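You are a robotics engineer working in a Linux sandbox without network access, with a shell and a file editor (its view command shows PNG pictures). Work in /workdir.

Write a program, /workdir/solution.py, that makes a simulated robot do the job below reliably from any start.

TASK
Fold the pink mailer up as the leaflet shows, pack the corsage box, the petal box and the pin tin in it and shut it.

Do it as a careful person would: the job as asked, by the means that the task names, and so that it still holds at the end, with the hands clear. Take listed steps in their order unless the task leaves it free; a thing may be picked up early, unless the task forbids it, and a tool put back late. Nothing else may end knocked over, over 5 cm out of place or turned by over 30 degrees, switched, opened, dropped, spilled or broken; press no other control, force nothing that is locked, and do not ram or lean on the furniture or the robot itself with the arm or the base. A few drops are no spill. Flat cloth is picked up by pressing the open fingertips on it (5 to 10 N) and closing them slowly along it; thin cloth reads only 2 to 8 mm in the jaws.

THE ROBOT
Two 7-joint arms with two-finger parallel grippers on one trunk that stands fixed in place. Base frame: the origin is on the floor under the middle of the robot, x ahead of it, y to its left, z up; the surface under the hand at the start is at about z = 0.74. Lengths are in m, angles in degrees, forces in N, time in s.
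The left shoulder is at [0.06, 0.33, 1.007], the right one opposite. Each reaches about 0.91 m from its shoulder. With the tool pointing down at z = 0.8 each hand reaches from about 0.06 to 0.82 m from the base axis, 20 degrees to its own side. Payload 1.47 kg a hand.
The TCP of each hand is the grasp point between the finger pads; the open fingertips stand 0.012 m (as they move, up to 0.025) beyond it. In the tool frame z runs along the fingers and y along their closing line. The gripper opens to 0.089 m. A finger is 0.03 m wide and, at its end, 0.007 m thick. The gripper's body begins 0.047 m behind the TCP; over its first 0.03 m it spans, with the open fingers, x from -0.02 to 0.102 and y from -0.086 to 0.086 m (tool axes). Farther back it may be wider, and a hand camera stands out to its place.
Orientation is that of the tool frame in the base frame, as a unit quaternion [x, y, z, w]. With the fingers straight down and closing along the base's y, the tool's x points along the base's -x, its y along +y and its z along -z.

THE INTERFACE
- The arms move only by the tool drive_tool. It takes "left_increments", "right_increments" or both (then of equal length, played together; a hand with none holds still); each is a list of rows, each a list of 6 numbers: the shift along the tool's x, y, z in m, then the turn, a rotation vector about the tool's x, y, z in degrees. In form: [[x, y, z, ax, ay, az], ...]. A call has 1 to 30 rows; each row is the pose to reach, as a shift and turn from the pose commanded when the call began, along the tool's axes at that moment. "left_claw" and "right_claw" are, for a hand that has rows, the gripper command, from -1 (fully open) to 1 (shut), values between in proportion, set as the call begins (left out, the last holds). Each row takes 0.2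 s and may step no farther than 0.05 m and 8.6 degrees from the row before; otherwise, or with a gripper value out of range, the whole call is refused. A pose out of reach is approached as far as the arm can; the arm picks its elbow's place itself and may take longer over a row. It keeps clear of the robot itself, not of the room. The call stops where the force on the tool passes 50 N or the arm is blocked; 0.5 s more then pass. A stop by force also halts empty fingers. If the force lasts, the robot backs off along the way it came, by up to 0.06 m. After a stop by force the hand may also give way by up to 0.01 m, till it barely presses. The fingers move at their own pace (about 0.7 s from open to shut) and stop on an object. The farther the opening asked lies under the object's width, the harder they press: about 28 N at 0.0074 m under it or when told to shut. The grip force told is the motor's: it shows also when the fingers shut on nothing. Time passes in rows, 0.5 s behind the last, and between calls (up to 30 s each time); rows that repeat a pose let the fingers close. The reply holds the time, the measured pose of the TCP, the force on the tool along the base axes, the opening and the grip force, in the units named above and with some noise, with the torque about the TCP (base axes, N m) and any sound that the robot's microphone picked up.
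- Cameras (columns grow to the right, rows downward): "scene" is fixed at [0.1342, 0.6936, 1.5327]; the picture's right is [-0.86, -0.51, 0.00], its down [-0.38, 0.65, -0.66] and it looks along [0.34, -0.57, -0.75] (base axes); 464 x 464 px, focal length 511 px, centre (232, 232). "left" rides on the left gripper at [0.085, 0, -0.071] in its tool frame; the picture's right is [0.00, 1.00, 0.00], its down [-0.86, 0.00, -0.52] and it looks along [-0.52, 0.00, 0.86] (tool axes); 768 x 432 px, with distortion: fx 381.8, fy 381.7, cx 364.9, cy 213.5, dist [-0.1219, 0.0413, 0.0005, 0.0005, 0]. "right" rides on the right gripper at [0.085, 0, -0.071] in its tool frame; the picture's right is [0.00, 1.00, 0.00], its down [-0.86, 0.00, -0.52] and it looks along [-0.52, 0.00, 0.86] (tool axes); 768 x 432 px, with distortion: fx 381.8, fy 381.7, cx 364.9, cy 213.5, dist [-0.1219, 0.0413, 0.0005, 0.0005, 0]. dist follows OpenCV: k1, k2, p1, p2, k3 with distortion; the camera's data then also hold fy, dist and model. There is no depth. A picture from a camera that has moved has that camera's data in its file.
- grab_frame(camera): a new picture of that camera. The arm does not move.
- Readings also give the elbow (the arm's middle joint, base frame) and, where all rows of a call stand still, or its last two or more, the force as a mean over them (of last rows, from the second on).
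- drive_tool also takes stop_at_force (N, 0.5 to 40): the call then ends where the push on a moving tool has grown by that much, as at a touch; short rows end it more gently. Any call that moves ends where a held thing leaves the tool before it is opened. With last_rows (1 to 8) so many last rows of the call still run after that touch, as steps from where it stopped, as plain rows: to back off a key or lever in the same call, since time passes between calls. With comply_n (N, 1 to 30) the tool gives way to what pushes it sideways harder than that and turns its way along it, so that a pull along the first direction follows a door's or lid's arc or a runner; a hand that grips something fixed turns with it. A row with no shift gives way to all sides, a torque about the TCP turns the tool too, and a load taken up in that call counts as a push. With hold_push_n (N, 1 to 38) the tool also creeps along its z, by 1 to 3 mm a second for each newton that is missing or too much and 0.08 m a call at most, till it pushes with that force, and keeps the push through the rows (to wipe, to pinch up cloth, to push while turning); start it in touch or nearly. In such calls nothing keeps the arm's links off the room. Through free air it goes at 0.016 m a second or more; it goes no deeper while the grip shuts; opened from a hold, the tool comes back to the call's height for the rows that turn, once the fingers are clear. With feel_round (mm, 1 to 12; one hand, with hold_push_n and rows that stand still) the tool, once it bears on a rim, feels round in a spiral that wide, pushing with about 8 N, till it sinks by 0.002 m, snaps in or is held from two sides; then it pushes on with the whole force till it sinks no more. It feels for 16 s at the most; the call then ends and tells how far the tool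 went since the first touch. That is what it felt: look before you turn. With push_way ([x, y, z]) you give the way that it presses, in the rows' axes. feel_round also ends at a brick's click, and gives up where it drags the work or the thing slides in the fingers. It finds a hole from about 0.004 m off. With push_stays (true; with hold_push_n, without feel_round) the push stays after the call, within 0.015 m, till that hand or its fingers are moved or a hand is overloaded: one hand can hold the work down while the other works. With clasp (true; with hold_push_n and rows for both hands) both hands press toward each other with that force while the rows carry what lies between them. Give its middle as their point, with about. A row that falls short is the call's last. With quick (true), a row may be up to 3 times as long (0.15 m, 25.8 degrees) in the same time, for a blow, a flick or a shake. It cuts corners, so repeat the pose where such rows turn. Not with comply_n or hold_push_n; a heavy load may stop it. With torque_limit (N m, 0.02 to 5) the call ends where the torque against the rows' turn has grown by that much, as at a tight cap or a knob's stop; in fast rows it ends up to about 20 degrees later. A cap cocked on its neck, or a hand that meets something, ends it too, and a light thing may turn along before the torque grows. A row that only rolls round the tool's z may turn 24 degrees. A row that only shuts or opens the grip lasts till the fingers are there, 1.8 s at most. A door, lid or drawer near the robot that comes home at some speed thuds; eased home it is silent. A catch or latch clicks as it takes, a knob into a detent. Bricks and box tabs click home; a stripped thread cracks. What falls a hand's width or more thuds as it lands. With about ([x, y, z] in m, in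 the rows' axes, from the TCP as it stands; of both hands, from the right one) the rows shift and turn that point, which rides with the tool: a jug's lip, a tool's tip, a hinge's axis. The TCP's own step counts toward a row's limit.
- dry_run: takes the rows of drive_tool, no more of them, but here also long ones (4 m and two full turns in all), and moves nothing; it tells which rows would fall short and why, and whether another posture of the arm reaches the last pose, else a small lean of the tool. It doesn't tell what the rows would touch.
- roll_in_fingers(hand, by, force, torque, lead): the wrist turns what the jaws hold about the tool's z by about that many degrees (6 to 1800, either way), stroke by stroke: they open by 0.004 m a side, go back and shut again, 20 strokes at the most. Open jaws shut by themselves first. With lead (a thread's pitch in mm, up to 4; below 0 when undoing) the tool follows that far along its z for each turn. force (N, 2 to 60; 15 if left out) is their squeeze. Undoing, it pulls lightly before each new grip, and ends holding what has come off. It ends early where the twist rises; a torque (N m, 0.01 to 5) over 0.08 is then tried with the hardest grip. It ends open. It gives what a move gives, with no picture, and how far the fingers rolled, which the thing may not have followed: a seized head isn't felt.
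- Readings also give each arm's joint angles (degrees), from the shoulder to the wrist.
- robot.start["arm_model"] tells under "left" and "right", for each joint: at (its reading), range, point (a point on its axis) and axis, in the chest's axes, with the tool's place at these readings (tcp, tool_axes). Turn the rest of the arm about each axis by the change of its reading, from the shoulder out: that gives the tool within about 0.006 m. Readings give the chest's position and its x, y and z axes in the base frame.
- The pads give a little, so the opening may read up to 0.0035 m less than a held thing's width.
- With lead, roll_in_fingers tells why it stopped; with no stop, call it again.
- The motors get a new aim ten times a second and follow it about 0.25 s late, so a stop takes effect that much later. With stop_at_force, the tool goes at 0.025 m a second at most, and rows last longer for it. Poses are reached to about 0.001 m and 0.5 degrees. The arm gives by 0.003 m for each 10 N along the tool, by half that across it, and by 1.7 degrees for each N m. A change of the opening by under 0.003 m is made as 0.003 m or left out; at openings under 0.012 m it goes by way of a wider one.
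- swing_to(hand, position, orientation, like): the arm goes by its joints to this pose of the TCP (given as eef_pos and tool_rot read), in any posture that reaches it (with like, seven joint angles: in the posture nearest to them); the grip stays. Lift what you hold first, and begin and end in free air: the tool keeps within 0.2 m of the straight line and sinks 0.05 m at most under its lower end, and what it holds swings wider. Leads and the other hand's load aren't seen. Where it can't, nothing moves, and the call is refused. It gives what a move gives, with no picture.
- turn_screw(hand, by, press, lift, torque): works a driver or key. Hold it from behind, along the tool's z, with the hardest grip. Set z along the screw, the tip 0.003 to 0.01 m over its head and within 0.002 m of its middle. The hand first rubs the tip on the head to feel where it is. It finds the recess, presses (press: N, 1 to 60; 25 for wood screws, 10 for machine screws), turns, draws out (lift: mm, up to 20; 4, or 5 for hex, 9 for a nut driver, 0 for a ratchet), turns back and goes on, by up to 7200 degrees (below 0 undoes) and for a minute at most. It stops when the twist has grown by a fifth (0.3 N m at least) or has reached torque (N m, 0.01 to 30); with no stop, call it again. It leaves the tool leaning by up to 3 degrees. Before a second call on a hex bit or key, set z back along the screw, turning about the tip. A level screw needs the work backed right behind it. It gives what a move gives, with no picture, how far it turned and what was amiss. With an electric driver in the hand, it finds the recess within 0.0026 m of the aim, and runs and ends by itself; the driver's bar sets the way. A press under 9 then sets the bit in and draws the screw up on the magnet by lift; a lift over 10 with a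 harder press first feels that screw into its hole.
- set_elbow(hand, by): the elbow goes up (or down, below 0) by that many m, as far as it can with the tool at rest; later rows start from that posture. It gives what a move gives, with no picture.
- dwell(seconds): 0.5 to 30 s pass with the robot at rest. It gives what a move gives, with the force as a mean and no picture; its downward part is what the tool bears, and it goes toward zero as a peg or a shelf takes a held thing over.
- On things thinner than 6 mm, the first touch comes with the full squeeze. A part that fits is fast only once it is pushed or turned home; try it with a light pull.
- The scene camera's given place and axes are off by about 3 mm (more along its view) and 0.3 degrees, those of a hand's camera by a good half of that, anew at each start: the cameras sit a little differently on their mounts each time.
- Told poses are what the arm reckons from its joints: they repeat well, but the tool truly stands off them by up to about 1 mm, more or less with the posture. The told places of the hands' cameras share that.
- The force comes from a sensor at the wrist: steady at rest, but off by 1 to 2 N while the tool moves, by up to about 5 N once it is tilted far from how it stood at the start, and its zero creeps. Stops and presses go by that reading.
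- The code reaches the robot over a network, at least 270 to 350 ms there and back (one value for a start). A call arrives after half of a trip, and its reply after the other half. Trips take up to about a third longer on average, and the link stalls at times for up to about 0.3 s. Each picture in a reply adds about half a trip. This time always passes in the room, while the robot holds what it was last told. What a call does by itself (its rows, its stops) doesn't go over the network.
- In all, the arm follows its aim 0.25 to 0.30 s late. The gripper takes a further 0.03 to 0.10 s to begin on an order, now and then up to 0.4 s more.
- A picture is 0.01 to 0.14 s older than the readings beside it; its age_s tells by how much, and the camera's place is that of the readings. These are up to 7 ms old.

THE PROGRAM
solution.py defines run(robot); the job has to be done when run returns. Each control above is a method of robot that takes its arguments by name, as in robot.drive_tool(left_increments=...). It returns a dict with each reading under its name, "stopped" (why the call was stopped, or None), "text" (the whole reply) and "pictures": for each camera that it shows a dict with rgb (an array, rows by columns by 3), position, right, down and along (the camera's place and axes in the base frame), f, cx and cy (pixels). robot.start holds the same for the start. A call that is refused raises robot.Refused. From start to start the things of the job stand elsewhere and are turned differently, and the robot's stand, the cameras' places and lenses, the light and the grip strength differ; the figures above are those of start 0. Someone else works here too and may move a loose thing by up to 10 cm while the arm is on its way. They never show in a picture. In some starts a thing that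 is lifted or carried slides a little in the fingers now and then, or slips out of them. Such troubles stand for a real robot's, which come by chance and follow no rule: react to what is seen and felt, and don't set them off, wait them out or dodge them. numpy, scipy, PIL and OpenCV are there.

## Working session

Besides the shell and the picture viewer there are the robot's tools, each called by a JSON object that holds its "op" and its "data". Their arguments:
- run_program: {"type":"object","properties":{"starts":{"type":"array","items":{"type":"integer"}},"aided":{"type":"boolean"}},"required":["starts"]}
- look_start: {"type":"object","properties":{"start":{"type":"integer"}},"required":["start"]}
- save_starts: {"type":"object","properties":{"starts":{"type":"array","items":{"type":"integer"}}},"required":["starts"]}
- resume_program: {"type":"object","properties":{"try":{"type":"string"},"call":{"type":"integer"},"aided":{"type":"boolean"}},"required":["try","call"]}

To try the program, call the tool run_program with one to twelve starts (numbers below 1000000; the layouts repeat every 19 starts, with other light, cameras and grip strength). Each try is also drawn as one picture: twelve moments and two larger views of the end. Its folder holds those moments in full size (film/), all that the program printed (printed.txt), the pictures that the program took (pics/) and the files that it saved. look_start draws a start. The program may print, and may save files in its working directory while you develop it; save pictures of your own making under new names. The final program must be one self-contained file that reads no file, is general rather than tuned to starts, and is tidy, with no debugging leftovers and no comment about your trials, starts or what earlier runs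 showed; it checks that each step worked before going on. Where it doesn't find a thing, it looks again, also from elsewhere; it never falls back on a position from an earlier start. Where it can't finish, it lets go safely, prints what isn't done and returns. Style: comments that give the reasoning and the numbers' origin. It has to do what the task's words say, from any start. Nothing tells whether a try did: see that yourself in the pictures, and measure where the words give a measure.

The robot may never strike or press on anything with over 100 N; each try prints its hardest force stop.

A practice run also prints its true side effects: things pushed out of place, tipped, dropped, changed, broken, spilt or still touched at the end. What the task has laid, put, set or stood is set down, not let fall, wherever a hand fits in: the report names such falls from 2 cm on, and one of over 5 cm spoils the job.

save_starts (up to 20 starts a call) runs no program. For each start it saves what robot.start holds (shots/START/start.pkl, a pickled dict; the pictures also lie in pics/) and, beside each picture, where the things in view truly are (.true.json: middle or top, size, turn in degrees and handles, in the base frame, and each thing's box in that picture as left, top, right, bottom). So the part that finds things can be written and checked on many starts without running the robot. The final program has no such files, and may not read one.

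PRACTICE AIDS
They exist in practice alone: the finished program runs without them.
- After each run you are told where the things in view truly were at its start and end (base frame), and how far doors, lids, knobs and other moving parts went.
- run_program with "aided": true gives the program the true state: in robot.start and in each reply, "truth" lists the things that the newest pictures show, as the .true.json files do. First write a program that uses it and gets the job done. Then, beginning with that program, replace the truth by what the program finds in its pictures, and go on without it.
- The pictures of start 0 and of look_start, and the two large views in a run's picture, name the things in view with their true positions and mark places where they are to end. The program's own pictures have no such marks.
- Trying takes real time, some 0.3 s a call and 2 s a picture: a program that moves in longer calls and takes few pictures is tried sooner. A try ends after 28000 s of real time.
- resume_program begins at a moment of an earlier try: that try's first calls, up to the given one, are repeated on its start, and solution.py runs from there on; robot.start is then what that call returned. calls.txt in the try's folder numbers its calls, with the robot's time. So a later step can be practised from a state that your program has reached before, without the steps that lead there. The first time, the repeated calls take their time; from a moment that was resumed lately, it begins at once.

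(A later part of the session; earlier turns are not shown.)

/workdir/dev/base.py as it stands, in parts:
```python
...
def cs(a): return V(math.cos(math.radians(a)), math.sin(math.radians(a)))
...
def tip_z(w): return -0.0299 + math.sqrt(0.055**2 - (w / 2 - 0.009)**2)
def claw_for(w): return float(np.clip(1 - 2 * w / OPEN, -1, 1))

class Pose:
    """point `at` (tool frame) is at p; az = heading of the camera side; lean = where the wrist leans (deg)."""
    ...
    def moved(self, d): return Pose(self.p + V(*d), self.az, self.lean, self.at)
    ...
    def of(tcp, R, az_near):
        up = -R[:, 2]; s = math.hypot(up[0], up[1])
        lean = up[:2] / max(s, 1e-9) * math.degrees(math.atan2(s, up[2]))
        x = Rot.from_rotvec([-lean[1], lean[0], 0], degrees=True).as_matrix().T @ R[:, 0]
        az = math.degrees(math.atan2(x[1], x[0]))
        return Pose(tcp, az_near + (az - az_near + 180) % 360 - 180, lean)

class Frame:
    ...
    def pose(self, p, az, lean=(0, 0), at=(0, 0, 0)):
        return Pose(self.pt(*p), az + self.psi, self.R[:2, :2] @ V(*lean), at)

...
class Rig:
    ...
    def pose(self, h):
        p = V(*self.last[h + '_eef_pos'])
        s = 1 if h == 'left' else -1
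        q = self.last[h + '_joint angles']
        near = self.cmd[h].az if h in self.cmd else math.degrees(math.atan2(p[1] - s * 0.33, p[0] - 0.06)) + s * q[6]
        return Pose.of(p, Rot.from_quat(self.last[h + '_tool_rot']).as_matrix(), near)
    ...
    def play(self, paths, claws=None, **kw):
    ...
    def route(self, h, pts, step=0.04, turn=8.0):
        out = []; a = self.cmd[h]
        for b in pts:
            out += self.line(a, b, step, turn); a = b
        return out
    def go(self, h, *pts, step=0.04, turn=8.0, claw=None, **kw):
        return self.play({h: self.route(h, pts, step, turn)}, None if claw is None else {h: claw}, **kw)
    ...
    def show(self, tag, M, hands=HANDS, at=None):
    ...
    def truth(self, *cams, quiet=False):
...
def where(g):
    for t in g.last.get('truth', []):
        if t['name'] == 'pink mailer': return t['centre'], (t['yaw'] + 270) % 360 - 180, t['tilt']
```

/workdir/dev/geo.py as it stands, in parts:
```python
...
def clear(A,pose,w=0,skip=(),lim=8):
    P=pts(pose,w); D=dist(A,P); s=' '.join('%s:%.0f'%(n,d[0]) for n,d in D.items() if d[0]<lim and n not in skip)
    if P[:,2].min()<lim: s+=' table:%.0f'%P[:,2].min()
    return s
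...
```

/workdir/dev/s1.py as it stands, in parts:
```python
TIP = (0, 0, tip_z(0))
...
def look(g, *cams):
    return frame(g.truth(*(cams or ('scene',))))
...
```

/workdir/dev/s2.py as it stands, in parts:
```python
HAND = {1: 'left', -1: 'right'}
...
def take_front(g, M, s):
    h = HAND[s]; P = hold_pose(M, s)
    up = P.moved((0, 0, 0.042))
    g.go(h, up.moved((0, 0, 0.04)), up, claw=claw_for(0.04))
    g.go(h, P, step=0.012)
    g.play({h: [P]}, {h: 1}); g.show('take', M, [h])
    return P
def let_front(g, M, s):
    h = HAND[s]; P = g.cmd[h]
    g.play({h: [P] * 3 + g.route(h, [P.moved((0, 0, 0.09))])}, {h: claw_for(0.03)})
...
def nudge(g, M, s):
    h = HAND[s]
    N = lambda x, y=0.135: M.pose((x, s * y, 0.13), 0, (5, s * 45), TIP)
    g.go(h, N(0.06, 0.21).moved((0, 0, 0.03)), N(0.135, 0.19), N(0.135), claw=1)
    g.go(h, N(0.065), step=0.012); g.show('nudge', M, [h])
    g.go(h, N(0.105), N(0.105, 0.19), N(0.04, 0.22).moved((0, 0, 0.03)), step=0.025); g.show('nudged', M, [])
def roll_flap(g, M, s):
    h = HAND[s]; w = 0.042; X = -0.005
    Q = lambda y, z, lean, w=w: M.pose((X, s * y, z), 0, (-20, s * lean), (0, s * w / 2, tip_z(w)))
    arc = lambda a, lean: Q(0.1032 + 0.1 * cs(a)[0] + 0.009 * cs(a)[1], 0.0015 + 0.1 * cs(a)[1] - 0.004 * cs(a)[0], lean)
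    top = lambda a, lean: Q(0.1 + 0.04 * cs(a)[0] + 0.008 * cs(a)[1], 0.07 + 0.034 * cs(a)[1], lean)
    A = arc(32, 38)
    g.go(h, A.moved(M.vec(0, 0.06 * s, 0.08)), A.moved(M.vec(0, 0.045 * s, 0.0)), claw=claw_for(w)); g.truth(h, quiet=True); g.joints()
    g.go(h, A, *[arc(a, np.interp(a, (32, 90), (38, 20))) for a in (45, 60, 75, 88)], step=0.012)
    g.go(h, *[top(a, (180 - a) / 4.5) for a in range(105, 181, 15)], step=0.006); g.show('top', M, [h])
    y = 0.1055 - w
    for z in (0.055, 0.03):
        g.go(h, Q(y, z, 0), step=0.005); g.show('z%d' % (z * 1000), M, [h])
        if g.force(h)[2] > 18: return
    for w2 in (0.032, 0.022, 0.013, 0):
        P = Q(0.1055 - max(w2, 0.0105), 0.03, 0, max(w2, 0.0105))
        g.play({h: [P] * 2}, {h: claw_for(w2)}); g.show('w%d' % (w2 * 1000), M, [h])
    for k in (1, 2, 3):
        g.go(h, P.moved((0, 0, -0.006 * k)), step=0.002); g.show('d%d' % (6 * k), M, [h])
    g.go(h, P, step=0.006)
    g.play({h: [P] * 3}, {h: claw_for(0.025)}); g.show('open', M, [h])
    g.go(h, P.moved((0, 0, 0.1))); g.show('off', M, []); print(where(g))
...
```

```bash
cd /workdir; cat dev/geo.py; cat dev/p_in.py; cat dev/s1.py; tail -25 runs/028_start0/calls.txt | cut -c1-150
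```

```text
"""offline geometry (mm, mailer frame)"""
import sys; sys.path.insert(0,'/workdir/dev')
from base import *
def box(x0,x1,y0,y1): return [(x0,y0),(x1,y0),(x1,y1),(x0,y1)]
# name: parent, hinge point, axis, outline
PAN={'floor':(None,None,None,box(-61.5,61.5,-103,103)),
 'FW':('floor',(-61.5,0),(0,1,0),box(-124.5,-61.5,-99.9,99.9)),
 'BW':('floor',(61.5,0),(0,-1,0),box(61.5,124.5,-99.9,99.9)),
 'lid':('BW',(124.5,0),(0,-1,0),box(124.5,244.5,-93,93)),
 'TF':('lid',(244.5,0),(0,-1,0),box(244.5,302,-88,88))}
for s,n in ((1,'L'),(-1,'R')):
    m=lambda P:[(x,s*y) for x,y in P]
    PAN[n+'FE']=('FW',(0,s*99.9),(s,0,0),m([(-64,99.9),(-64,158),(-105,158),(-124.5,135),(-124.5,99.9)]))
    PAN[n+'BE']=('BW',(0,s*99.9),(s,0,0),m([(64,99.9),(64,158),(105,158),(124.5,135),(124.5,99.9)]))
    PAN[n+'OW']=('floor',(0,s*103.2),(s,0,0),m(box(-61.5,61.5,103.2,166.3)))
    PAN[n+'WT']=(n+'OW',(0,s*166.3),(s,0,0),m(box(-61.5,61.5,166.3,173.1)))
    PAN[n+'IW']=(n+'WT',(0,s*173.1),(s,0,0),m(box(-59,59,173.1,235.5)))
    PAN[n+'LW']=('lid',(0,s*92),(s,0,0),m([(237,92),(219,147),(179,147),(150,127),(135,112),(126,92)]))
def frames(A):
    F={}
    for n,(par,h,ax,_) in PAN.items():
        if par is None: F[n]=(np.eye(3),np.zeros(3)); continue
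        R0,t0=F[par]; h=V(h[0],h[1],1.5); Q=Rot.from_rotvec(V(*ax)*A.get(n,0),degrees=True).as_matrix()
        F[n]=(R0@Q,R0@(h-Q@h)+t0)
    return F
def polydist(poly,P):
    poly=np.array(poly,float); d=np.full(len(P),1e9); pos=np.ones(len(P),bool); neg=pos.copy()
    for a,b in zip(poly,np.roll(poly,-1,0)):
        e=b-a; t=np.clip((P-a)@e/(e@e),0,1); d=np.minimum(d,np.linalg.norm(P-a-t[:,None]*e,axis=1))
        c=e[0]*(P-a)[:,1]-e[1]*(P-a)[:,0]; pos&=c>=0; neg&=c<=0
    return np.where(pos|neg,0,d)
def dist(A,P,names=None):
    out={}
    for n,(R,t) in frames(A).items():
        if names and n not in names: continue
        L=(P-t)@R; d=np.hypot(polydist(PAN[n][3],L[:,:2]),L[:,2]-1.5)-1.5
        i=d.argmin(); out[n]=(d[i],L[i],i)
    return out
def shell(x0,x1,y0,y1,z,step=2.5):
    xs=np.linspace(x0,x1,max(2,int((x1-x0)/step)+1)); ys=np.linspace(y0,y1,max(2,int((y1-y0)/step)+1))
    return [(x,y,z) for x in xs for y in (y0,y1)]+[(x,y,z) for x in (x0,x1) for y in ys]
_G={}
def gripper(w):
    w=round(w,1)
    if w in _G: return _G[w]
    T=tip_z(w/1000)*1000; P=[]
    for s in np.arange(0,50,2.):
        o=np.interp(s,[0,10,12,38,44,50],[6,7.5,13,14,18,17])
        for k in (1,-1):
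            for (x,y,z) in shell(-15,15,w/2,w/2+min(o,6),T-s,2)+shell(-11,11,w/2,w/2+o,T-s,2): P.append((x,k*y,z))
    ky,kz=np.interp(w,[0,45,89],[52,72,86]),np.interp(w,[0,45,89],[-36,-46,-65])
    for u in np.linspace(0,1,20):
        for k in (1,-1):
            for x in (-7,0,7): P.append((x,k*(w/2+17+u*(ky-w/2-17)),T-48+u*(kz-T+48))); P.append((x,k*(ky+u*(50-ky)),kz+u*(min(kz,-45)-w/4.5-kz)))
    for z in np.arange(-45,-156,-4.): x=np.interp(z,[-155,-100,-45],[37,33,26]); y=np.interp(z,[-155,-100,-45],[45,52,53]); P+=shell(-x,x,-y,y,z,4)
    P+=[(x,y,-45) for x in np.arange(-26,27,4.) for y in np.arange(-52,53,4.)]
    for z in np.arange(-156,-280,-6.): r=38 if z>-185 else 50; P+=[(r*cs(a)[0],r*cs(a)[1],z) for a in range(0,360,10)]
    for z in np.arange(-83,-121,-4.): P+=shell(-58,-35,-18,18,z,4)
    for z in np.arange(-62,-96,-4.): P+=shell(75,103,-16,16,z,4)
    for u in np.linspace(0,1,15): P+=shell(35+43*u-4,35+43*u+4,-5,5,-120+30*u,8)
    _G[w]=np.array(P,float); return _G[w]
def pts(pose,w=0): return gripper(w)@pose.R.T+pose.tcp*1000
def clear(A,pose,w=0,skip=(),lim=8):
    P=pts(pose,w); D=dist(A,P); s=' '.join('%s:%.0f'%(n,d[0]) for n,d in D.items() if d[0]<lim and n not in skip)
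    if P[:,2].min()<lim: s+=' table:%.0f'%P[:,2].min()
    return s
def between(a,wa,b,wb):
    from scipy.spatial import cKDTree
    return cKDTree(pts(a,wa)).query(pts(b,wb)[::3])[0].min()
def pushed(A,name,pose,w=0,back=25,step=1.0,hi=185):
    """turn hinge `name` up from A[name] until it is free of the gripper; returns contact"""
    P=pts(pose,w); P=P[gripper(w)[:,2]>-130]; hit=None
    while A[name]<hi:
        d=dist(A,P,[name])[name]
        if d[0]>0.6: break
        hit=d[1],P[d[2]]; A[name]+=step
    return hit
from geo import *
exec(open('s1.py').read()); exec(open('s2.py').read())
M=Frame(0,0,0,0); H=hold_pose(M,-1)
EAR[1]=np.array([(-15, 15, 50), (0, 12, 50), (45, -8, 45), (90, -15, 32), (130, -16, 18), (165, -16, 10)], float)
for bw,lid in ((87,-8),(88,-16)):
  A=dict(FW=90,BW=bw,lid=lid,LFE=-36,LBE=-37,LLW=7)
  P=ear_pose(M,1,1,-15)
  print(' | '.join(clear(A,P.moved(d),0,[],10) for d in ((.05,.07,.07),(.052,.04,.015),(.051,.02,.007),(.05,.006,0),(.035,.004,0),(.02,.002,0))))
  A['LBE']=-20
  for a in range(-15,176,10):
    P=ear_pose(M,1,1,a); hit=pushed(A,'LBE',P)
    print('  %4.0f -> %4.0f'%(a,A['LBE']),None if hit is None else 'rho %.0f z %.0f'%(hit[0][1]-99.9,hit[1][2]),clear(A,P,0,['LBE','floor'],12),'holder %.0f'%between(P,0,H,3))
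  A['LBE']=85
  for a in (45,90,110,130,150,165):
    P=ear_pose(M,-1,1,a); print('  front',a,clear(A,P,0,['LFE','floor','LOW'],12))
TIP = (0, 0, tip_z(0))
EDGE = 0.207
def look(g, *cams):
    return frame(g.truth(*(cams or ('scene',))))
def stroke(g, M, N):
    d = N.pt(0.01, 0, 0) - M.pt(0.01, 0, 0); a = N.psi - M.psi
    k = min(1 / 0.62, 60 / max(abs(a), 1e-6), 0.15 / np.linalg.norm(d))
    d, a = d * k, a * k
    c = M.pt(0.01, 0, 0) - 0.19 * d
    def P(h, s, z):
        u = cs(a * (s - 0.5) + (90 if h == 'left' else -90))
        return Pose(c + s * d + V(0.095 * u[0], 0.095 * u[1], z), 0, (0, 0), TIP)
    g.both([P('left', 0, 0.06), P('left', 0, 0.006)], [P('right', 0, 0.06), P('right', 0, 0.006)], claws={'left': 1, 'right': 1})
    n = math.ceil((np.linalg.norm(d) + math.radians(abs(a)) * 0.095) / 0.006)
    g.play({h: [P(h, 0, z) for z in (0.004, 0.002, 0, -0.0015, -0.0015)] + [P(h, i / n, -0.0015) for i in range(1, n + 1)] for h in HANDS})
    g.both([g.cmd['left'].moved((0, 0, 0.06))], [g.cmd['right'].moved((0, 0, 0.06))])
def align(g):
    g.last = g.r.set_elbow(hand='right', by=0.2)
    g.both([Pose((0.4, 0.25, 0.95), -90), Pose((0.4, 0.28, 0.93), 0)], [Pose((0.4, -0.1, 0.95), 90), Pose((0.4, 0.05, 0.93), 0)], claws={'left': 1, 'right': 1})
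    N = Frame(EDGE + 0.1245 + 0.008, 0.2, 0)
    for i in range(4):
        M = look(g)
        if np.linalg.norm(M.o - N.o) < 0.008 and abs(M.psi) < 3.5: break
        stroke(g, M, N)
    return M
def front_pt(th, rho, out=0.0, y=0.0):
    c, s = cs(th)
    return (-0.0615 - rho * c - out * s, y, 0.0015 + rho * s - out * c)
def scoop(g, M):
    Y = -0.06; w = 0.03; gam = 15; over = 0.013
    F = Frame(EDGE - over + 0.1245, M.o[1], 0)
    hinge = F.pt(-0.0615, 0, 0.0015); ax = F.vec(0, 1, 0)
    G = lambda th: F.pose((-0.0615, Y, 0.0535), 90, (0, -gam)).turned(ax, th - 90, hinge)
    S = lambda th, tt, s: G(tt).put(F.pt(*front_pt(th, 0.063, 0.0015, Y)), (0, -w / 2, tip_z(w) - s))
    A = S(0, 52, 0.008)
    HL = lambda x, z: Pose(M.pt(x, -0.03, z), -45, (10, 10), TIP)
    g.both([HL(-0.025, 0.06), HL(-0.025, 0.008)], [A.moved((0.05, -0.1, 0.1)), A.moved((0, 0, 0.06)), A.moved((0, 0, 0.02))], claws={'right': claw_for(w)})
    g.go('right', A, step=0.004, stop_at_force=4)
    d = (M.o[0] - F.o[0]) / 0.6 + 0.008
    g.go('left', HL(-0.025, -0.001), HL(-0.025, -0.001).moved((-d, 0, 0)), step=0.003); g.show('slid', F); print(where(g))
    g.go('right', *[S(*a) for a in ((8, 46, 0.009), (16, 40, 0.012), (28, 40, 0.022), (40, 40, 0.035))], step=0.004, turn=3); g.show('scooped', F)
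    g.play({'right': g.line(g.cmd['right'], G(40), 0.004) + [G(40)] * 3}, {'right': 1}); g.show('grasp', F)
    g.go('left', g.cmd['left'].moved((0, 0, 0.02)), Pose(M.pt(0.1, 0.22, 0.15), -90, (0, 20), TIP))
    up = lambda th: G(th).moved((0, 0, 0.008 * min(1, (th - 40) / 50)))
    g.go('right', *[up(t) for t in range(45, 106, 5)], up(90)); g.show('rolled', F, ['right']); print(where(g))
    x0 = max(0.39, EDGE + 0.125)
    g.go('right', g.cmd['right'].moved((0, 0, 0.008)), g.cmd['right'].moved((x0 - F.o[0] - 0.01, 0, 0.008)), step=0.015); g.show('carried', F, ['right']); print(where(g))
    c = g.cmd['right']
    g.play({'right': [c] * 3 + g.route('right', [c.moved((0, 0, 0.06))])}, {'right': claw_for(0.04)}); g.show('open', F, [])
def crease_front(g, M, goal=157):
    HL = lambda z: M.pose((0.04, 0.0, z), -90, (20, 20), TIP)
    AT = (0, 0.006, tip_z(0))
    def F(th, rho=0.05):
        return M.pose(V(*front_pt(th, rho, 0.0015, -0.02)) + V(0, 0, 0.004 * np.clip((th - 100) / 40, 0, 1)), 90, (-np.clip(170 - th, 20, 35), -10), AT)
    g.both([HL(0.08), HL(0.012)], [F(30).moved((-0.02, 0, 0.07)), F(30).moved((-0.02, 0, 0.01)), F(30)], claws={'left': 1, 'right': 1})
    g.go('left', HL(-0.001), step=0.003); g.show('press', M)
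    at = 30
    for th in (130, 160, 170, 176, 182):
        g.go('right', *[F(t) for t in np.linspace(at, th, int((th - at) / 5) + 1)[1:]]); g.show('th%d' % th, M, ['right']); at = th
        if ang(g, 'front wall') > goal: break
    g.go('right', *[F(t) for t in np.arange(at - 10, 69, -10)], F(70).moved((0, 0, 0.06))); g.show('back', M, [])
    g.go('left', HL(0.01), HL(0.12)); print(where(g))
def pinch_front(g, M, hand='right', y=-0.05):
    s = 1 if hand == 'left' else -1
    P = M.pose((-0.0615, y, 0.045), -90 * s, (0, 25 * s))
    up = P.moved(-0.045 * P.R[:, 2])
    g.go(hand, up.moved((0, 0, 0.02)), up, claw=claw_for(0.045))
    g.go(hand, P, step=0.01)
    g.play({hand: [P]}, {hand: 1}); g.show('pinch', M, [hand])
    return P
def back_wall(g, M, P=None):
    if P is None: P = pinch_front(g, M)
    H = 0.17; ramp = math.degrees(math.asin(H / 0.3635))
    hinge = M.pt(-0.0615, 0, 0.0015); ax = M.vec(0, 1, 0)
    arm = lambda l, a: M.vec(l * cs(a)[0], 0, l * cs(a)[1])
    R = lambda h, tilt: P.turned(ax, tilt, hinge).moved((0, 0, h))
    def W(h, floor, wall, lid, back=0.0, down=0.0):
        lh = hinge + V(0, 0, h) + arm(0.123, floor) + arm(0.063, wall)
        p = M.pose((0, 0, 0), 0, (0, 72)).moved(lh - M.o + M.vec(0.058, 0.092, 0))
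        return p.moved(-(0.026 + back) * p.R[:, 2]).turned(ax, -lid, lh).moved((0, 0, -down))
    a = (H, -ramp, -ramp, -ramp)
    near = W(*a, back=0.055, down=0.018)
    g.both([near.moved((0, 0.02, 0.08))], [R(0.03, 0), R(H, 12)], step=0.03, claws={'left': claw_for(0.04)}); g.show('lifted', M); print(where(g)); g.joints()
    g.go('left', near); g.truth('left')
    g.go('left', W(*a, down=0.004), step=0.01); g.show('in', M); g.truth('left', 'scene')
    g.play({'left': [W(*a)]}, {'left': 1}); g.show('pinched', M); g.joints()
    def move(a, b, n):
        S = [V(*a) + (V(*b) - V(*a)) * k / n for k in range(1, n + 1)]
        g.play({'left': [W(*s) for s in S], 'right': [R(s[0], 12 * s[0] / H) for s in S]})
        g.show(str(b[2]), M); print('    ', where(g), g.last['left_torque'])
        return b
    a = move(a, (0.07, -3, 0, 2), 8)
    a = move(a, (0.0, 0, 40, 42), 10)
    a = move(a, (0.0, 0, 85, 85), 9); g.joints()
    for th in (120, 140, 150, 160, 170, 178):
        a = move(a, (0.0, 0, th, 85), max(3, int((th - a[2]) / 5)))
        if (ang(g, 'back wall') or 0) > 157: break
    g.joints(); g.truth('scene', 'left')
    a = move(a, (0.0, 0, 90, 80), 10)
    c = g.cmd['left']
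    g.play({'left': [c] * 3 + g.route('left', [c.moved(-0.06 * c.R[:, 2])])}, {'left': claw_for(0.04)}); g.show('open', M)
    g.truth('scene', 'left', 'right')
107 233.5 s drive_tool
108 236.2 s drive_tool
109 236.6 s grab_frame
110 237.2 s grab_frame
111 239.4 s drive_tool
112 241.2 s drive_tool
113 242.8 s drive_tool
114 246.8 s drive_tool
115 248.3 s drive_tool
116 248.7 s grab_frame
117 251.6 s drive_tool
118 255.0 s drive_tool
119 258.0 s drive_tool
120 260.8 s drive_tool
121 263.0 s drive_tool
122 265.8 s drive_tool
123 268.1 s drive_tool
124 268.5 s grab_frame
125 272.7 s drive_tool
126 276.6 s drive_tool
127 279.0 s drive_tool
128 281.1 s drive_tool
129 281.5 s grab_frame
130 282.1 s grab_frame
131 282.7 s grab_frame
```

```bash
cd /workdir/dev; cat > p_roll.py <<'E'
from geo import *
M=Frame(0,0,0,0)
def path(s,X,fl,az=0,w=0.042):
    Q = lambda y, z, lean, w=w: M.pose((X, s * y, z), az, (fl, s * lean), (0, s * w / 2*(1 if az==0 else -1), tip_z(w)))
    arc = lambda a, lean: Q(0.1032 + 0.1 * cs(a)[0] + 0.009 * cs(a)[1], 0.0015 + 0.1 * cs(a)[1] - 0.004 * cs(a)[0], lean)
    top = lambda a, lean: Q(0.1 + 0.04 * cs(a)[0] + 0.008 * cs(a)[1], 0.07 + 0.034 * cs(a)[1], lean)
    return [('a%d'%a,arc(a, np.interp(a, (32, 90), (38, 20)))) for a in (32,60,88)]+[('t%d'%a,top(a,(180-a)/4.5)) for a in (120,150,180)]+[('z%d'%(z*1000),Q(0.1055-w,z,0)) for z in (0.055,0.03,0.018)]
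for X,fl in ((-0.005,-20),(-0.02,-25),(-0.02,-32),(-0.03,-25),(-0.01,-35)):
  for bw,lid in ((92,-2),(90,-8)):
    A=dict(FW=90,BW=bw,lid=lid,LFE=85,LBE=83,RBE=83,RFE=85,LLW=8,RLW=8)
    print(X,fl,bw,lid,' | '.join(n+' '+clear(A,P,42,['floor','LOW','LWT','LIW','LFE','LBE'],15) for n,P in path(1,X,fl)))
E
python3 p_roll.py
```

```text
-0.005 -20 92 -2 a32  | a60  | a88  | t120  | t150 lid:14 TF:-1 | t180 lid:-1 TF:-1 LLW:7 | z55 lid:-1 TF:1 LLW:-1 | z30 lid:-1 TF:10 LLW:-1 | z18 FW:11 lid:-1 LLW:-1 table:13
-0.005 -20 90 -8 a32  | a60  | a88  | t120  | t150  | t180 lid:14 TF:14 | z55 lid:12 LLW:11 | z30 lid:9 LLW:8 | z18 FW:11 lid:7 LLW:6 table:13
-0.02 -25 92 -2 a32  | a60  | a88  | t120  | t150  | t180  | z55  | z30 FW:7 | z18 FW:6 table:12
-0.02 -25 90 -8 a32  | a60  | a88  | t120  | t150  | t180  | z55  | z30 FW:7 | z18 FW:6 table:12
-0.02 -32 92 -2 a32  | a60  | a88  | t120  | t150  | t180  | z55 FW:14 | z30 FW:2 | z18 FW:2 table:10
-0.02 -32 90 -8 a32  | a60  | a88  | t120  | t150  | t180  | z55 FW:14 | z30 FW:2 | z18 FW:2 table:10
-0.03 -25 92 -2 a32  | a60  | a88  | t120  | t150  | t180 FW:14 | z55 FW:8 | z30 FW:-1 | z18 FW:-1 table:12
-0.03 -25 90 -8 a32  | a60  | a88  | t120  | t150  | t180 FW:14 | z55 FW:8 | z30 FW:-1 | z18 FW:-1 table:12
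-0.01 -35 92 -2 a32  | a60  | a88  | t120  | t150  | t180  | z55  | z30 FW:9 | z18 FW:0 table:9
-0.01 -35 90 -8 a32  | a60  | a88  | t120  | t150  | t180  | z55  | z30 FW:9 | z18 FW:0 table:9
```

View /workdir/runs/028_start0/film.png

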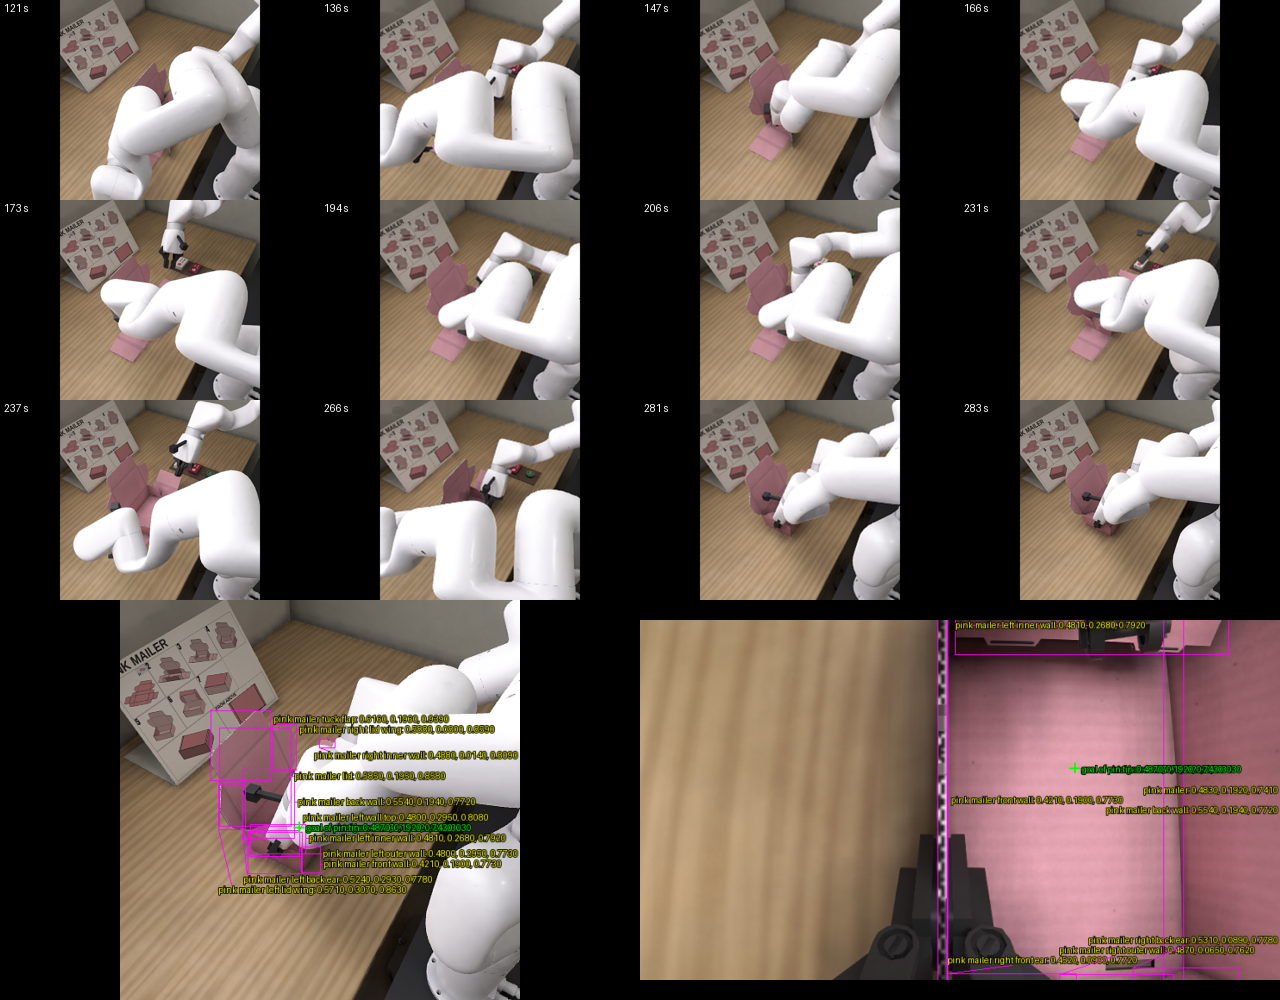

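```bash
cd /workdir; python3 - <<'E'
s=open('dev/s2.py').read()
s=s.replace("w = 0.042; X = -0.005","w = 0.042; X = -0.014").replace("z), 0, (-20, s * lean), (0, s * w / 2","z), 0, (-28, s * lean), (0, s * w / 2")
open('dev/s2.py','w').write(s)
E
cat > dev/e9.py <<'E'
def run(robot):
    g = Rig(robot)
    M = look(g, 'right', 'scene'); print(M.o, M.psi)
    roll_flap(g, M, 1)
    g.truth('scene', 'right', 'left')
E
cat dev/base.py dev/s1.py dev/s2.py dev/e9.py > solution.py
```

```text
(no output)
```

{"op": "resume_program", "data": {"try": "028_start0", "call": 122, "aided": true}}

```text
start 0: the program ran to its end; ended at 283 s after 10 calls; force stops 0; side effects: mailer front is still touched; mailer left roll is still touched; mailer left inner is still touched; picture: runs/029_start0/film.png
truly, at the start (base frame, m): pink mailer middle [0.419, 0.2, 0.741], turned -79.0 degrees; corsage box middle [0.517, -0.177, 0.756], turned -90.0 degrees; pink mailer inside top [0.423, 0.201, 0.743], turned -79.0 degrees; petal box middle [0.432, -0.177, 0.755], turned -90.0 degrees; pin tin middle [0.347, -0.177, 0.754], turned -90.0 degrees; order board middle [0.432, -0.177, 0.743], turned -90.0 degrees; pink mailer front wall middle [0.328, 0.183, 0.741], turned to 0.0 degrees (shut 90.0, open 0.0); pink mailer back wall middle [0.511, 0.217, 0.741], turned to -0.0 degrees (shut 90.0, open 0.0); pink mailer left outer wall middle [0.394, 0.333, 0.741], turned to 0.0 degrees (shut 90.0, open 0.0); pink mailer left front ear middle [0.306, 0.309, 0.741], turned to -0.0 degrees (shut 90.0, open 0.0); pink mailer right outer wall middle [0.444, 0.067, 0.741], turned to 0.0 degrees (shut 90.0, open 0.0); pink mailer left back ear middle [0.486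, 0.342, 0.741], turned to 0.0 degrees (shut 90.0, open 0.0); pink mailer left wall top middle [0.388, 0.367, 0.741], turned to 0.0 degrees (shut 90.0, open 0.0); pink mailer right front ear middle [0.352, 0.058, 0.741], turned to -0.0 degrees (shut 90.0, open 0.0); pink mailer right back ear middle [0.533, 0.092, 0.741], turned to 0.0 degrees (shut 90.0, open 0.0); pink mailer right wall top middle [0.45, 0.033, 0.741], turned to 0.0 degrees (shut 90.0, open 0.0)
truly, at the end (base frame, m): pink mailer middle [0.483, 0.192, 0.741], turned -88.0 degrees; pink mailer inside top [0.487, 0.192, 0.743], turned -88.0 degrees; petal box middle [0.432, -0.177, 0.755], turned -90.0 degrees; pink mailer left wall top middle [0.479, 0.292, 0.807], turned to 42.9 degrees (shut 90.0, open 0.0); pink mailer left inner wall middle [0.481, 0.259, 0.801], turned to 61.6 degrees (shut 90.0, open 0.0); pink mailer right front ear middle [0.452, 0.09, 0.772], turned to 87.6 degrees (shut 90.0, open 0.0); pink mailer front wall middle [0.421, 0.19, 0.773], turned to 89.7 degrees (shut 90.0, open 0.0); pink mailer left outer wall middle [0.479, 0.295, 0.773], turned to 91.2 degrees (shut 90.0, open 0.0); pink mailer left back ear middle [0.524, 0.29, 0.779], turned to 97.4 degrees (shut 90.0, open 0.0); pink mailer right outer wall middle [0.488, 0.065, 0.762], turned to 41.2 degrees (shut 90.0, open 0.0); pink mailer right back ear middle [0.531, 0.09, 0.779], turned to 81.9 degrees (shut 90.0, open 0.0); pink mailer left lid wing middle [0.572, 0.308, 0.862], turned to 28.1 degrees (shut 90.0, open 0.0); pink mailer right inner wall middle [0.489, 0.014, 0.809], turned to 1.3 degrees (shut 90.0, open 0.0); pink mailer back wall middle [0.554, 0.195, 0.772], turned to 72.4 degrees (shut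 90.0, open 0.0); pink mailer lid middle [0.586, 0.196, 0.857], turned to -4.3 degrees (shut 90.0, open 0.0); pink mailer right lid wing middle [0.59, 0.081, 0.858], turned to 0.6 degrees (shut 90.0, open 0.0)
truly, parts that move: pink mailer front wall turns from 90 (shut) to 0 (open) degrees: 0 at the start, 0 to 90.3 on the way, 89.7 at the end; pink mailer back wall turns from 90 (shut) to 0 (open) degrees: -0 at the start, -0 to 92.2 on the way, 72.4 at the end; pink mailer left outer wall turns from 90 (shut) to 0 (open) degrees: 0 at the start, 0 to 91.2 on the way, 91.2 at the end; pink mailer left front ear turns from 90 (shut) to 0 (open) degrees: -0 at the start, -36 to 162.1 on the way, 116.8 at the end; pink mailer right outer wall turns from 90 (shut) to 0 (open) degrees: 0 at the start, 0 to 90.4 on the way, 41.2 at the end; pink mailer left back ear turns from 90 (shut) to 0 (open) degrees: 0 at the start, -36.9 to 158.3 on the way, 97.4 at the end; pink mailer left wall top turns from 90 (shut) to 0 (open) degrees: 0 at the start, 0 to 54.2 on the way, 42.9 at the end; pink mailer right front ear turns from 90 (shut) to 0 (open) degrees: -0 at the start, -36 to 169.6 on the way, 87.6 at the end
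   T ([0.482, 0.193, 0.741], -88.0, 0) BW=92 FW=90 LFE=86 LIW=1 LLW=8 lid=-2 RBE=88 RFE=88 RIW=1 RLW=1 ROW=41 RWT=1
[0.482 0.193 0.74 ] 2.0
   q ([-97, 26, 60, 142, 46, 36, -78], [0.09, 0.49, 1.26]) ([-80, -49, 118, 115, 100, 58, -111], [0.07, -0.09, 1.18])
top        t=279.7 | l p=[-12.3  59.4  73.7] e=[ 1.7 -0.6  3.7] F=[3.2 0.2 5.9] w=43.7 | FW=89.9 LBE=98.7 LFE=90.0 LIW=26.8 LLW=28.1 LOW=90.4 LWT=54.2 RBE=81.9 RFE=87.6 RIW=1.3 ROW=41.2 RWT=1.3
z55        t=281.4 | l p=[-9.  67.7 66.1] e=[ 5.   4.2 11.1] F=[-3.9 12.7 37.7] w=49.7 | FW=89.5 LBE=98.0 LFE=116.5 LIW=57.6 LLW=28.1 LOW=91.2 LWT=44.0 RBE=81.9 RFE=87.6 RIW=1.3 ROW=41.2 RWT=1.3
   T ([0.483, 0.192, 0.741], -88.0, 0) BW=72 FW=90 LBE=97 LFE=117 LIW=61 LLW=28 LOW=91 LWT=43 lid=-4 RBE=82 RFE=88 RIW=1 RLW=1 ROW=41 RWT=1
```

```bash
cd /workdir; grep -n "rest \|nudge" runs/028_start0/printed.txt | tail -5 | cut -c1-220; cut -c1-260 runs/027_start0/printed.txt | tail -22
```

```text
21:     rest 88.2 ([0.483, 0.193, 0.742], 2.0, 0)
31:rest       t=227.0 | BW=77.4 FW=90.2 LBE=81.6 LFE=83.9 LIW=1.2 LOW=0.8 LWT=1.1 RFE=88.0 RIW=1.4 RWT=1.3
43:rest       t=258.0 | BW=78.0 FW=90.1 LFE=86.2 LIW=1.4 LWT=1.3 lid=-8.4 RBE=81.6 RFE=87.6 RIW=1.3 ROW=42.5 RWT=1.3
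44:nudge      t=263.0 | l p=[ 65.3 135.6 129.5] e=[ 0.3  0.6 -0.5] F=[0.2 0.7 1.2] w=0.0 | BW=92.2 FW=90.3 LBE=88.1 LIW=1.4 LLW=9.3 LWT=1.3 RBE=88.2 RFE=87.6 RIW=1.3 ROW=41.2 RWT=1.3
45:nudged     t=265.8 | BW=92.2 FW=90.0 LIW=1.4 LLW=7.7 lid=-1.9 RBE=88.1 RFE=87.6 RIW=1.3 RLW=0.7 ROW=41.2 RWT=1.3
d3         t=259.7 | r p=[ -30.  -100.1   49.2] e=[-0.1  0.2  2.1] F=[-1.2  2.3  3.5] w=9.2 | BW=83.2 FW=89.3 LBE=82.4 LFE=42.2 LOW=0.7 RBE=89.6 RFE=89.6 RIW=110.2 RLW=0.7 ROW=90.0 RWT=69.9
d6         t=261.4 | r p=[ -30.  -100.1   49.2] e=[-0.1  0.2  5.1] F=[-2.1  0.9  8.5] w=9.2 | BW=83.2 FW=89.3 LBE=82.4 LFE=42.2 LOW=0.7 RBE=89.6 RFE=89.6 RIW=110.2 RLW=0.7 ROW=90.0 RWT=69.9
d9         t=263.0 | r p=[ -30.  -100.    49.2] e=[-0.1  0.3  8.1] F=[-3.4 -0.8 13.8] w=9.2 | BW=83.2 FW=89.3 LBE=82.4 LFE=42.2 LOW=0.7 RBE=89.6 RFE=89.6 RIW=110.2 RLW=0.7 ROW=90.0 RWT=69.9
d12        t=264.6 | r p=[ -29.9 -100.    49.2] e=[ 0.   0.3 11.1] F=[-3.9 -1.7 17.1] w=9.7 | BW=83.2 FW=89.3 LBE=82.4 LFE=42.2 LOW=0.7 RBE=89.6 RFE=89.6 RIW=110.2 RLW=0.7 ROW=90.0 RWT=69.9
d15        t=266.1 | r p=[-29.8 -99.9  49.2] e=[ 0.1  0.4 14.1] F=[-5.  -3.1 22.3] w=9.7 | BW=83.2 FW=89.3 LBE=82.4 LFE=42.2 LOW=0.7 RBE=89.6 RFE=89.6 RIW=110.2 RLW=0.7 ROW=90.0 RWT=69.9
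d18        t=267.7 | r p=[-29.8 -99.8  49.1] e=[ 0.1  0.5 17. ] F=[-6.2 -4.6 27.4] w=9.7 | BW=83.2 FW=89.2 LBE=82.4 LFE=42.2 LOW=0.7 RBE=89.6 RFE=89.6 RIW=110.1 RLW=0.6 ROW=90.0 RWT=70.0
d21        t=269.3 | r p=[-29.7 -99.6  49. ] e=[ 0.2  0.7 19.9] F=[-7.9 -6.3 32.6] w=9.7 | BW=83.2 FW=89.2 LBE=82.4 LFE=42.2 LOW=0.7 RBE=89.6 RFE=89.6 RIW=109.8 RLW=0.6 ROW=90.0 RWT=70.2
d24        t=270.8 | r p=[-29.5 -99.1  48.6] e=[ 0.4  1.2 22.5] F=[-9.4 -7.9 37.4] w=9.7 | BW=83.2 FW=89.1 LBE=82.4 LFE=42.2 LOW=0.7 RBE=89.7 RFE=89.7 RIW=109.0 RLW=0.6 ROW=90.2 RWT=71.1
   T ([0.451, 0.193, 0.742], -88.0, 0) BW=83 FW=89 LBE=82 LFE=42 LIW=1 LOW=1 LWT=1 lid=-8 RBE=90 RIW=108 RLW=1 ROW=90 RWT=72
open       t=274.4 | r p=[-29.4 -99.3  48.4] e=[ 0.5  1.  22.3] F=[0.  0.  0.3] w=25.3 | BW=83.4 FW=89.2 LBE=82.4 LFE=42.2 LIW=1.1 LOW=0.7 LWT=1.1 lid=-8.0 RBE=89.6 RIW=107.4 RLW=0.6 ROW=89.8 RWT=71.7
off        t=276.2 | BW=83.4 FW=89.2 LBE=82.4 LFE=42.2 LIW=1.1 LOW=0.7 LWT=1.1 lid=-8.0 RBE=89.6 RIW=107.4 RLW=0.6 ROW=89.8 RWT=71.7
   T ([0.451, 0.193, 0.742], -88.0, 0) BW=83 FW=89 LBE=82 LFE=42 LIW=1 LOW=1 LWT=1 lid=-8 RBE=90 RIW=107 RLW=1 ROW=90 RWT=72
```

```bash
cd /workdir; tail -5 runs/027_start0/calls.txt; cat > dev/e9.py <<'E'
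def run(robot):
    g = Rig(robot)
    M = look(g, 'right', 'left'); print(M.o, M.psi)
    s = -1; h = HAND[s]
    g.cmd[h] = Pose.of(g.cmd[h].tcp, g.cmd[h].R, 0)
    Q = lambda x, z: M.pose((x, s * 0.0998, z), 0, (-28, 0), TIP)
    g.go(h, Q(0.01, 0.12), Q(0.01, 0.085), claw=1)
    for z in (0.076, 0.073, 0.07, 0.067, 0.064, 0.061):
        g.go(h, Q(0.01, z), step=0.002); g.show('z%d' % (z * 1000), M, [h])
    g.go(h, Q(0.01, 0.12)); g.show('off', M, [h])
    g.truth('right', 'left')
E
cat dev/base.py dev/s1.py dev/s2.py dev/e9.py > solution.py
```

```text
133 271.7 s grab_frame
134 274.4 s drive_tool
135 276.2 s drive_tool
136 276.5 s grab_frame
137 277.1 s grab_frame
```

{"op": "resume_program", "data": {"try": "027_start0", "call": 137, "aided": true}}

```text
start 0: the program ran to its end; ended at 291 s after 12 calls; force stops 0; side effects: mailer front is still touched; picture: runs/030_start0/film.png
truly, at the start (base frame, m): pink mailer middle [0.419, 0.2, 0.741], turned -79.0 degrees; corsage box middle [0.517, -0.177, 0.756], turned -90.0 degrees; pink mailer inside top [0.423, 0.201, 0.743], turned -79.0 degrees; petal box middle [0.432, -0.177, 0.755], turned -90.0 degrees; pin tin middle [0.347, -0.177, 0.754], turned -90.0 degrees; order board middle [0.432, -0.177, 0.743], turned -90.0 degrees; pink mailer front wall middle [0.328, 0.183, 0.741], turned to 0.0 degrees (shut 90.0, open 0.0); pink mailer back wall middle [0.511, 0.217, 0.741], turned to -0.0 degrees (shut 90.0, open 0.0); pink mailer left outer wall middle [0.394, 0.333, 0.741], turned to 0.0 degrees (shut 90.0, open 0.0); pink mailer left front ear middle [0.306, 0.309, 0.741], turned to -0.0 degrees (shut 90.0, open 0.0); pink mailer right outer wall middle [0.444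, 0.067, 0.741], turned to 0.0 degrees (shut 90.0, open 0.0); pink mailer left back ear middle [0.486, 0.342, 0.741], turned to 0.0 degrees (shut 90.0, open 0.0); pink mailer left wall top middle [0.388, 0.367, 0.741], turned to 0.0 degrees (shut 90.0, open 0.0); pink mailer right front ear middle [0.352, 0.058, 0.741], turned to -0.0 degrees (shut 90.0, open 0.0); pink mailer right back ear middle [0.533, 0.092, 0.741], turned to 0.0 degrees (shut 90.0, open 0.0); pink mailer right wall top middle [0.45, 0.033, 0.741], turned to 0.0 degrees (shut 90.0, open 0.0)
truly, at the end (base frame, m): pink mailer middle [0.451, 0.193, 0.742], turned -88.0 degrees; corsage box middle [0.517, -0.177, 0.756], turned -90.0 degrees; pink mailer inside top [0.455, 0.193, 0.743], turned -88.0 degrees; petal box middle [0.432, -0.177, 0.755], turned -90.0 degrees; pin tin middle [0.347, -0.177, 0.754], turned -90.0 degrees; pink mailer front wall middle [0.389, 0.191, 0.773], turned to 89.3 degrees (shut 90.0, open 0.0); pink mailer left front ear middle [0.402, 0.312, 0.772], turned to 42.2 degrees (shut 90.0, open 0.0); pink mailer right wall top middle [0.454, 0.093, 0.805], turned to 80.6 degrees (shut 90.0, open 0.0); pink mailer right lid wing middle [0.529, 0.081, 0.864], turned to 0.6 degrees (shut 90.0, open 0.0); pink mailer right inner wall middle [0.454, 0.097, 0.775], turned to 98.7 degrees (shut 90.0, open 0.0); pink mailer right outer wall middle [0.455, 0.09, 0.773], turned to 89.6 degrees (shut 90.0, open 0.0); pink mailer left back ear middle [0.482, 0.298, 0.773], turned to 82.4 degrees (shut 90.0, open 0.0); pink mailer left outer wall middle [0.445, 0.328, 0.742], turned to 0.6 degrees (shut 90.0, open 0.0); pink mailer right back ear middle [0.49, 0.094, 0.773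], turned to 89.5 degrees (shut 90.0, open 0.0); pink mailer lid middle [0.525, 0.196, 0.864], turned to -8.0 degrees (shut 90.0, open 0.0); pink mailer back wall middle [0.513, 0.196, 0.773], turned to 87.8 degrees (shut 90.0, open 0.0)
truly, parts that move: pink mailer front wall turns from 90 (shut) to 0 (open) degrees: 0 at the start, 0 to 89.3 on the way, 89.3 at the end; pink mailer back wall turns from 90 (shut) to 0 (open) degrees: -0 at the start, -0 to 87.8 on the way, 87.8 at the end; pink mailer left outer wall turns from 90 (shut) to 0 (open) degrees: 0 at the start, 0 to 0.7 on the way, 0.6 at the end; pink mailer left front ear turns from 90 (shut) to 0 (open) degrees: -0 at the start, -0 to 42.2 on the way, 42.2 at the end; pink mailer right outer wall turns from 90 (shut) to 0 (open) degrees: 0 at the start, 0 to 90.4 on the way, 89.6 at the end; pink mailer left back ear turns from 90 (shut) to 0 (open) degrees: 0 at the start, 0 to 82.4 on the way, 82.4 at the end; pink mailer left wall top turns from 90 (shut) to 0 (open) degrees: 0 at the start, 0 to 1.1 on the way, 1.1 at the end; pink mailer right front ear turns from 90 (shut) to 0 (open) degrees: -0 at the start, -0 to -0 on the way, -0 at the end
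   T ([0.451, 0.193, 0.742], -88.0, 0) BW=83 FW=89 LBE=82 LFE=42 LOW=1 LWT=1 RBE=90 RIW=107 RLW=1 ROW=90 RWT=72
[0.451 0.193 0.74 ] 2.0
z76        t=281.9 | r p=[  10.2 -100.1   75.5] e=[ 0.2 -0.3 -0.5] F=[0.2 0.4 0.3] w=0.0 | BW=83.4 FW=89.2 LBE=82.4 LFE=42.2 LOW=0.6 lid=-8.0 RBE=89.6 RIW=107.4 RLW=0.6 ROW=89.8 RWT=71.6
z73        t=283.3 | r p=[ 10.1 -99.9  74.5] e=[ 0.1 -0.1  1.5] F=[-0.3 -0.3  3. ] w=0.0 | BW=83.4 FW=89.2 LBE=82.4 LFE=42.2 LOW=0.6 lid=-8.0 RBE=89.6 RIW=107.3 RLW=0.6 ROW=89.8 RWT=71.7
z70        t=284.6 | r p=[ 10.2 -99.5  74.2] e=[0.2 0.3 4.2] F=[-0.8 -0.6  6.6] w=0.0 | BW=83.4 FW=89.2 LBE=82.4 LFE=42.2 LOW=0.6 lid=-8.0 RBE=89.7 RIW=106.5 RLW=0.6 ROW=90.1 RWT=72.5
z67        t=285.9 | r p=[ 10.2 -98.9  73.6] e=[0.2 0.9 6.6] F=[-2.1 -0.7 10.9] w=0.0 | BW=83.6 FW=89.2 LBE=82.4 LFE=42.2 LOW=0.6 lid=-8.0 RBE=90.1 RIW=102.8 RLW=0.6 ROW=90.4 RWT=76.3
   >> heard: click, click
z64        t=287.2 | r p=[ 10.3 -98.7  73.4] e=[0.3 1.1 9.4] F=[-1.1 -0.4 13.8] w=0.0 | BW=85.5 FW=89.2 LBE=82.4 LFE=42.2 LOW=0.6 lid=-8.0 RBE=90.0 RIW=99.7 RLW=0.6 ROW=90.4 RWT=79.5
z61        t=288.6 | r p=[ 10.2 -98.6  73.2] e=[ 0.2  1.2 12.2] F=[-2.3 -2.3 19.2] w=0.0 | BW=87.5 FW=89.2 LBE=82.4 LFE=42.2 LOW=0.6 lid=-8.0 RBE=90.0 RIW=98.8 RLW=0.6 ROW=90.4 RWT=80.4
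off        t=290.1 | r p=[  9.7 -99.9 120.7] e=[-0.3 -0.1  0.7] F=[ 0.2 -0.1  0.4] w=0.0 | BW=87.8 FW=89.3 LBE=82.4 LFE=42.2 LOW=0.6 lid=-8.0 RBE=89.5 RIW=98.7 RLW=0.6 ROW=89.6 RWT=80.6
   T ([0.451, 0.193, 0.742], -88.0, 0) BW=88 FW=89 LBE=82 LFE=42 LOW=1 lid=-8 RBE=90 RIW=99 RLW=1 ROW=90 RWT=81
```

```bash
cd /workdir; python3 - <<'E'
s=open('dev/s2.py').read()
s=s.replace("g.go(h, N(0.065), step=0.012)","g.go(h, N(0.081), step=0.012)")
a=s.index("    for w2 in (0.032"); b=s.index("def run(robot)")
s=s[:a]+'''    St = lambda w2: Q(0.1055 - max(w2, 0.0105), 0.03, 0, max(w2, 0.0105))
    for w2 in (0.028, 0.015, 0):
        P = St(w2)
        g.play({h: [P] * 2}, {h: claw_for(w2)})
    g.show('shut', M, [h])
    g.go(h, P.moved((0, 0, -0.018)), step=0.004); g.show('drag', M, [h])
    g.go(h, P.moved((0, 0, -0.004)), step=0.008)
    g.play({h: [g.cmd[h]] * 3 + g.route(h, [P.moved((0, 0, 0.065))])}, {h: claw_for(0.025)}); g.show('off', M, [])
    T = lambda z: M.pose((0.008, s * 0.0998, z), 0, (-28, 0), TIP)
    g.go(h, T(0.095), T(0.095), T(0.085), step=0.01, claw=1)
    g.go(h, T(0.055), step=0.004); g.show('press', M, [h])
    g.go(h, T(0.12)); g.show('done', M, []); print(where(g))
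'''+s[b:]
open('dev/s2.py','w').write(s)
E
cat > dev/e9.py <<'E'
def run(robot):
    g = Rig(robot)
    M = look(g, 'right', 'scene')
    nudge(g, M, 1)
    roll_flap(g, M, 1)
    g.go('left', M.pose((-0.06, 0.15, 0.17), -70, (-5, 35)))
    let_front(g, M, -1)
    g.go('right', M.pose((-0.03, -0.2, 0.17), 30, (-15, -35)))
    M = look(g, 'left', 'scene'); P = take_front(g, M, 1)
    roll_flap(g, M, -1)
    let_front(g, M, 1)
    g.truth('scene', 'right', 'left')
E
cat dev/base.py dev/s1.py dev/s2.py dev/e9.py > solution.py
```

```text
(no output)
```

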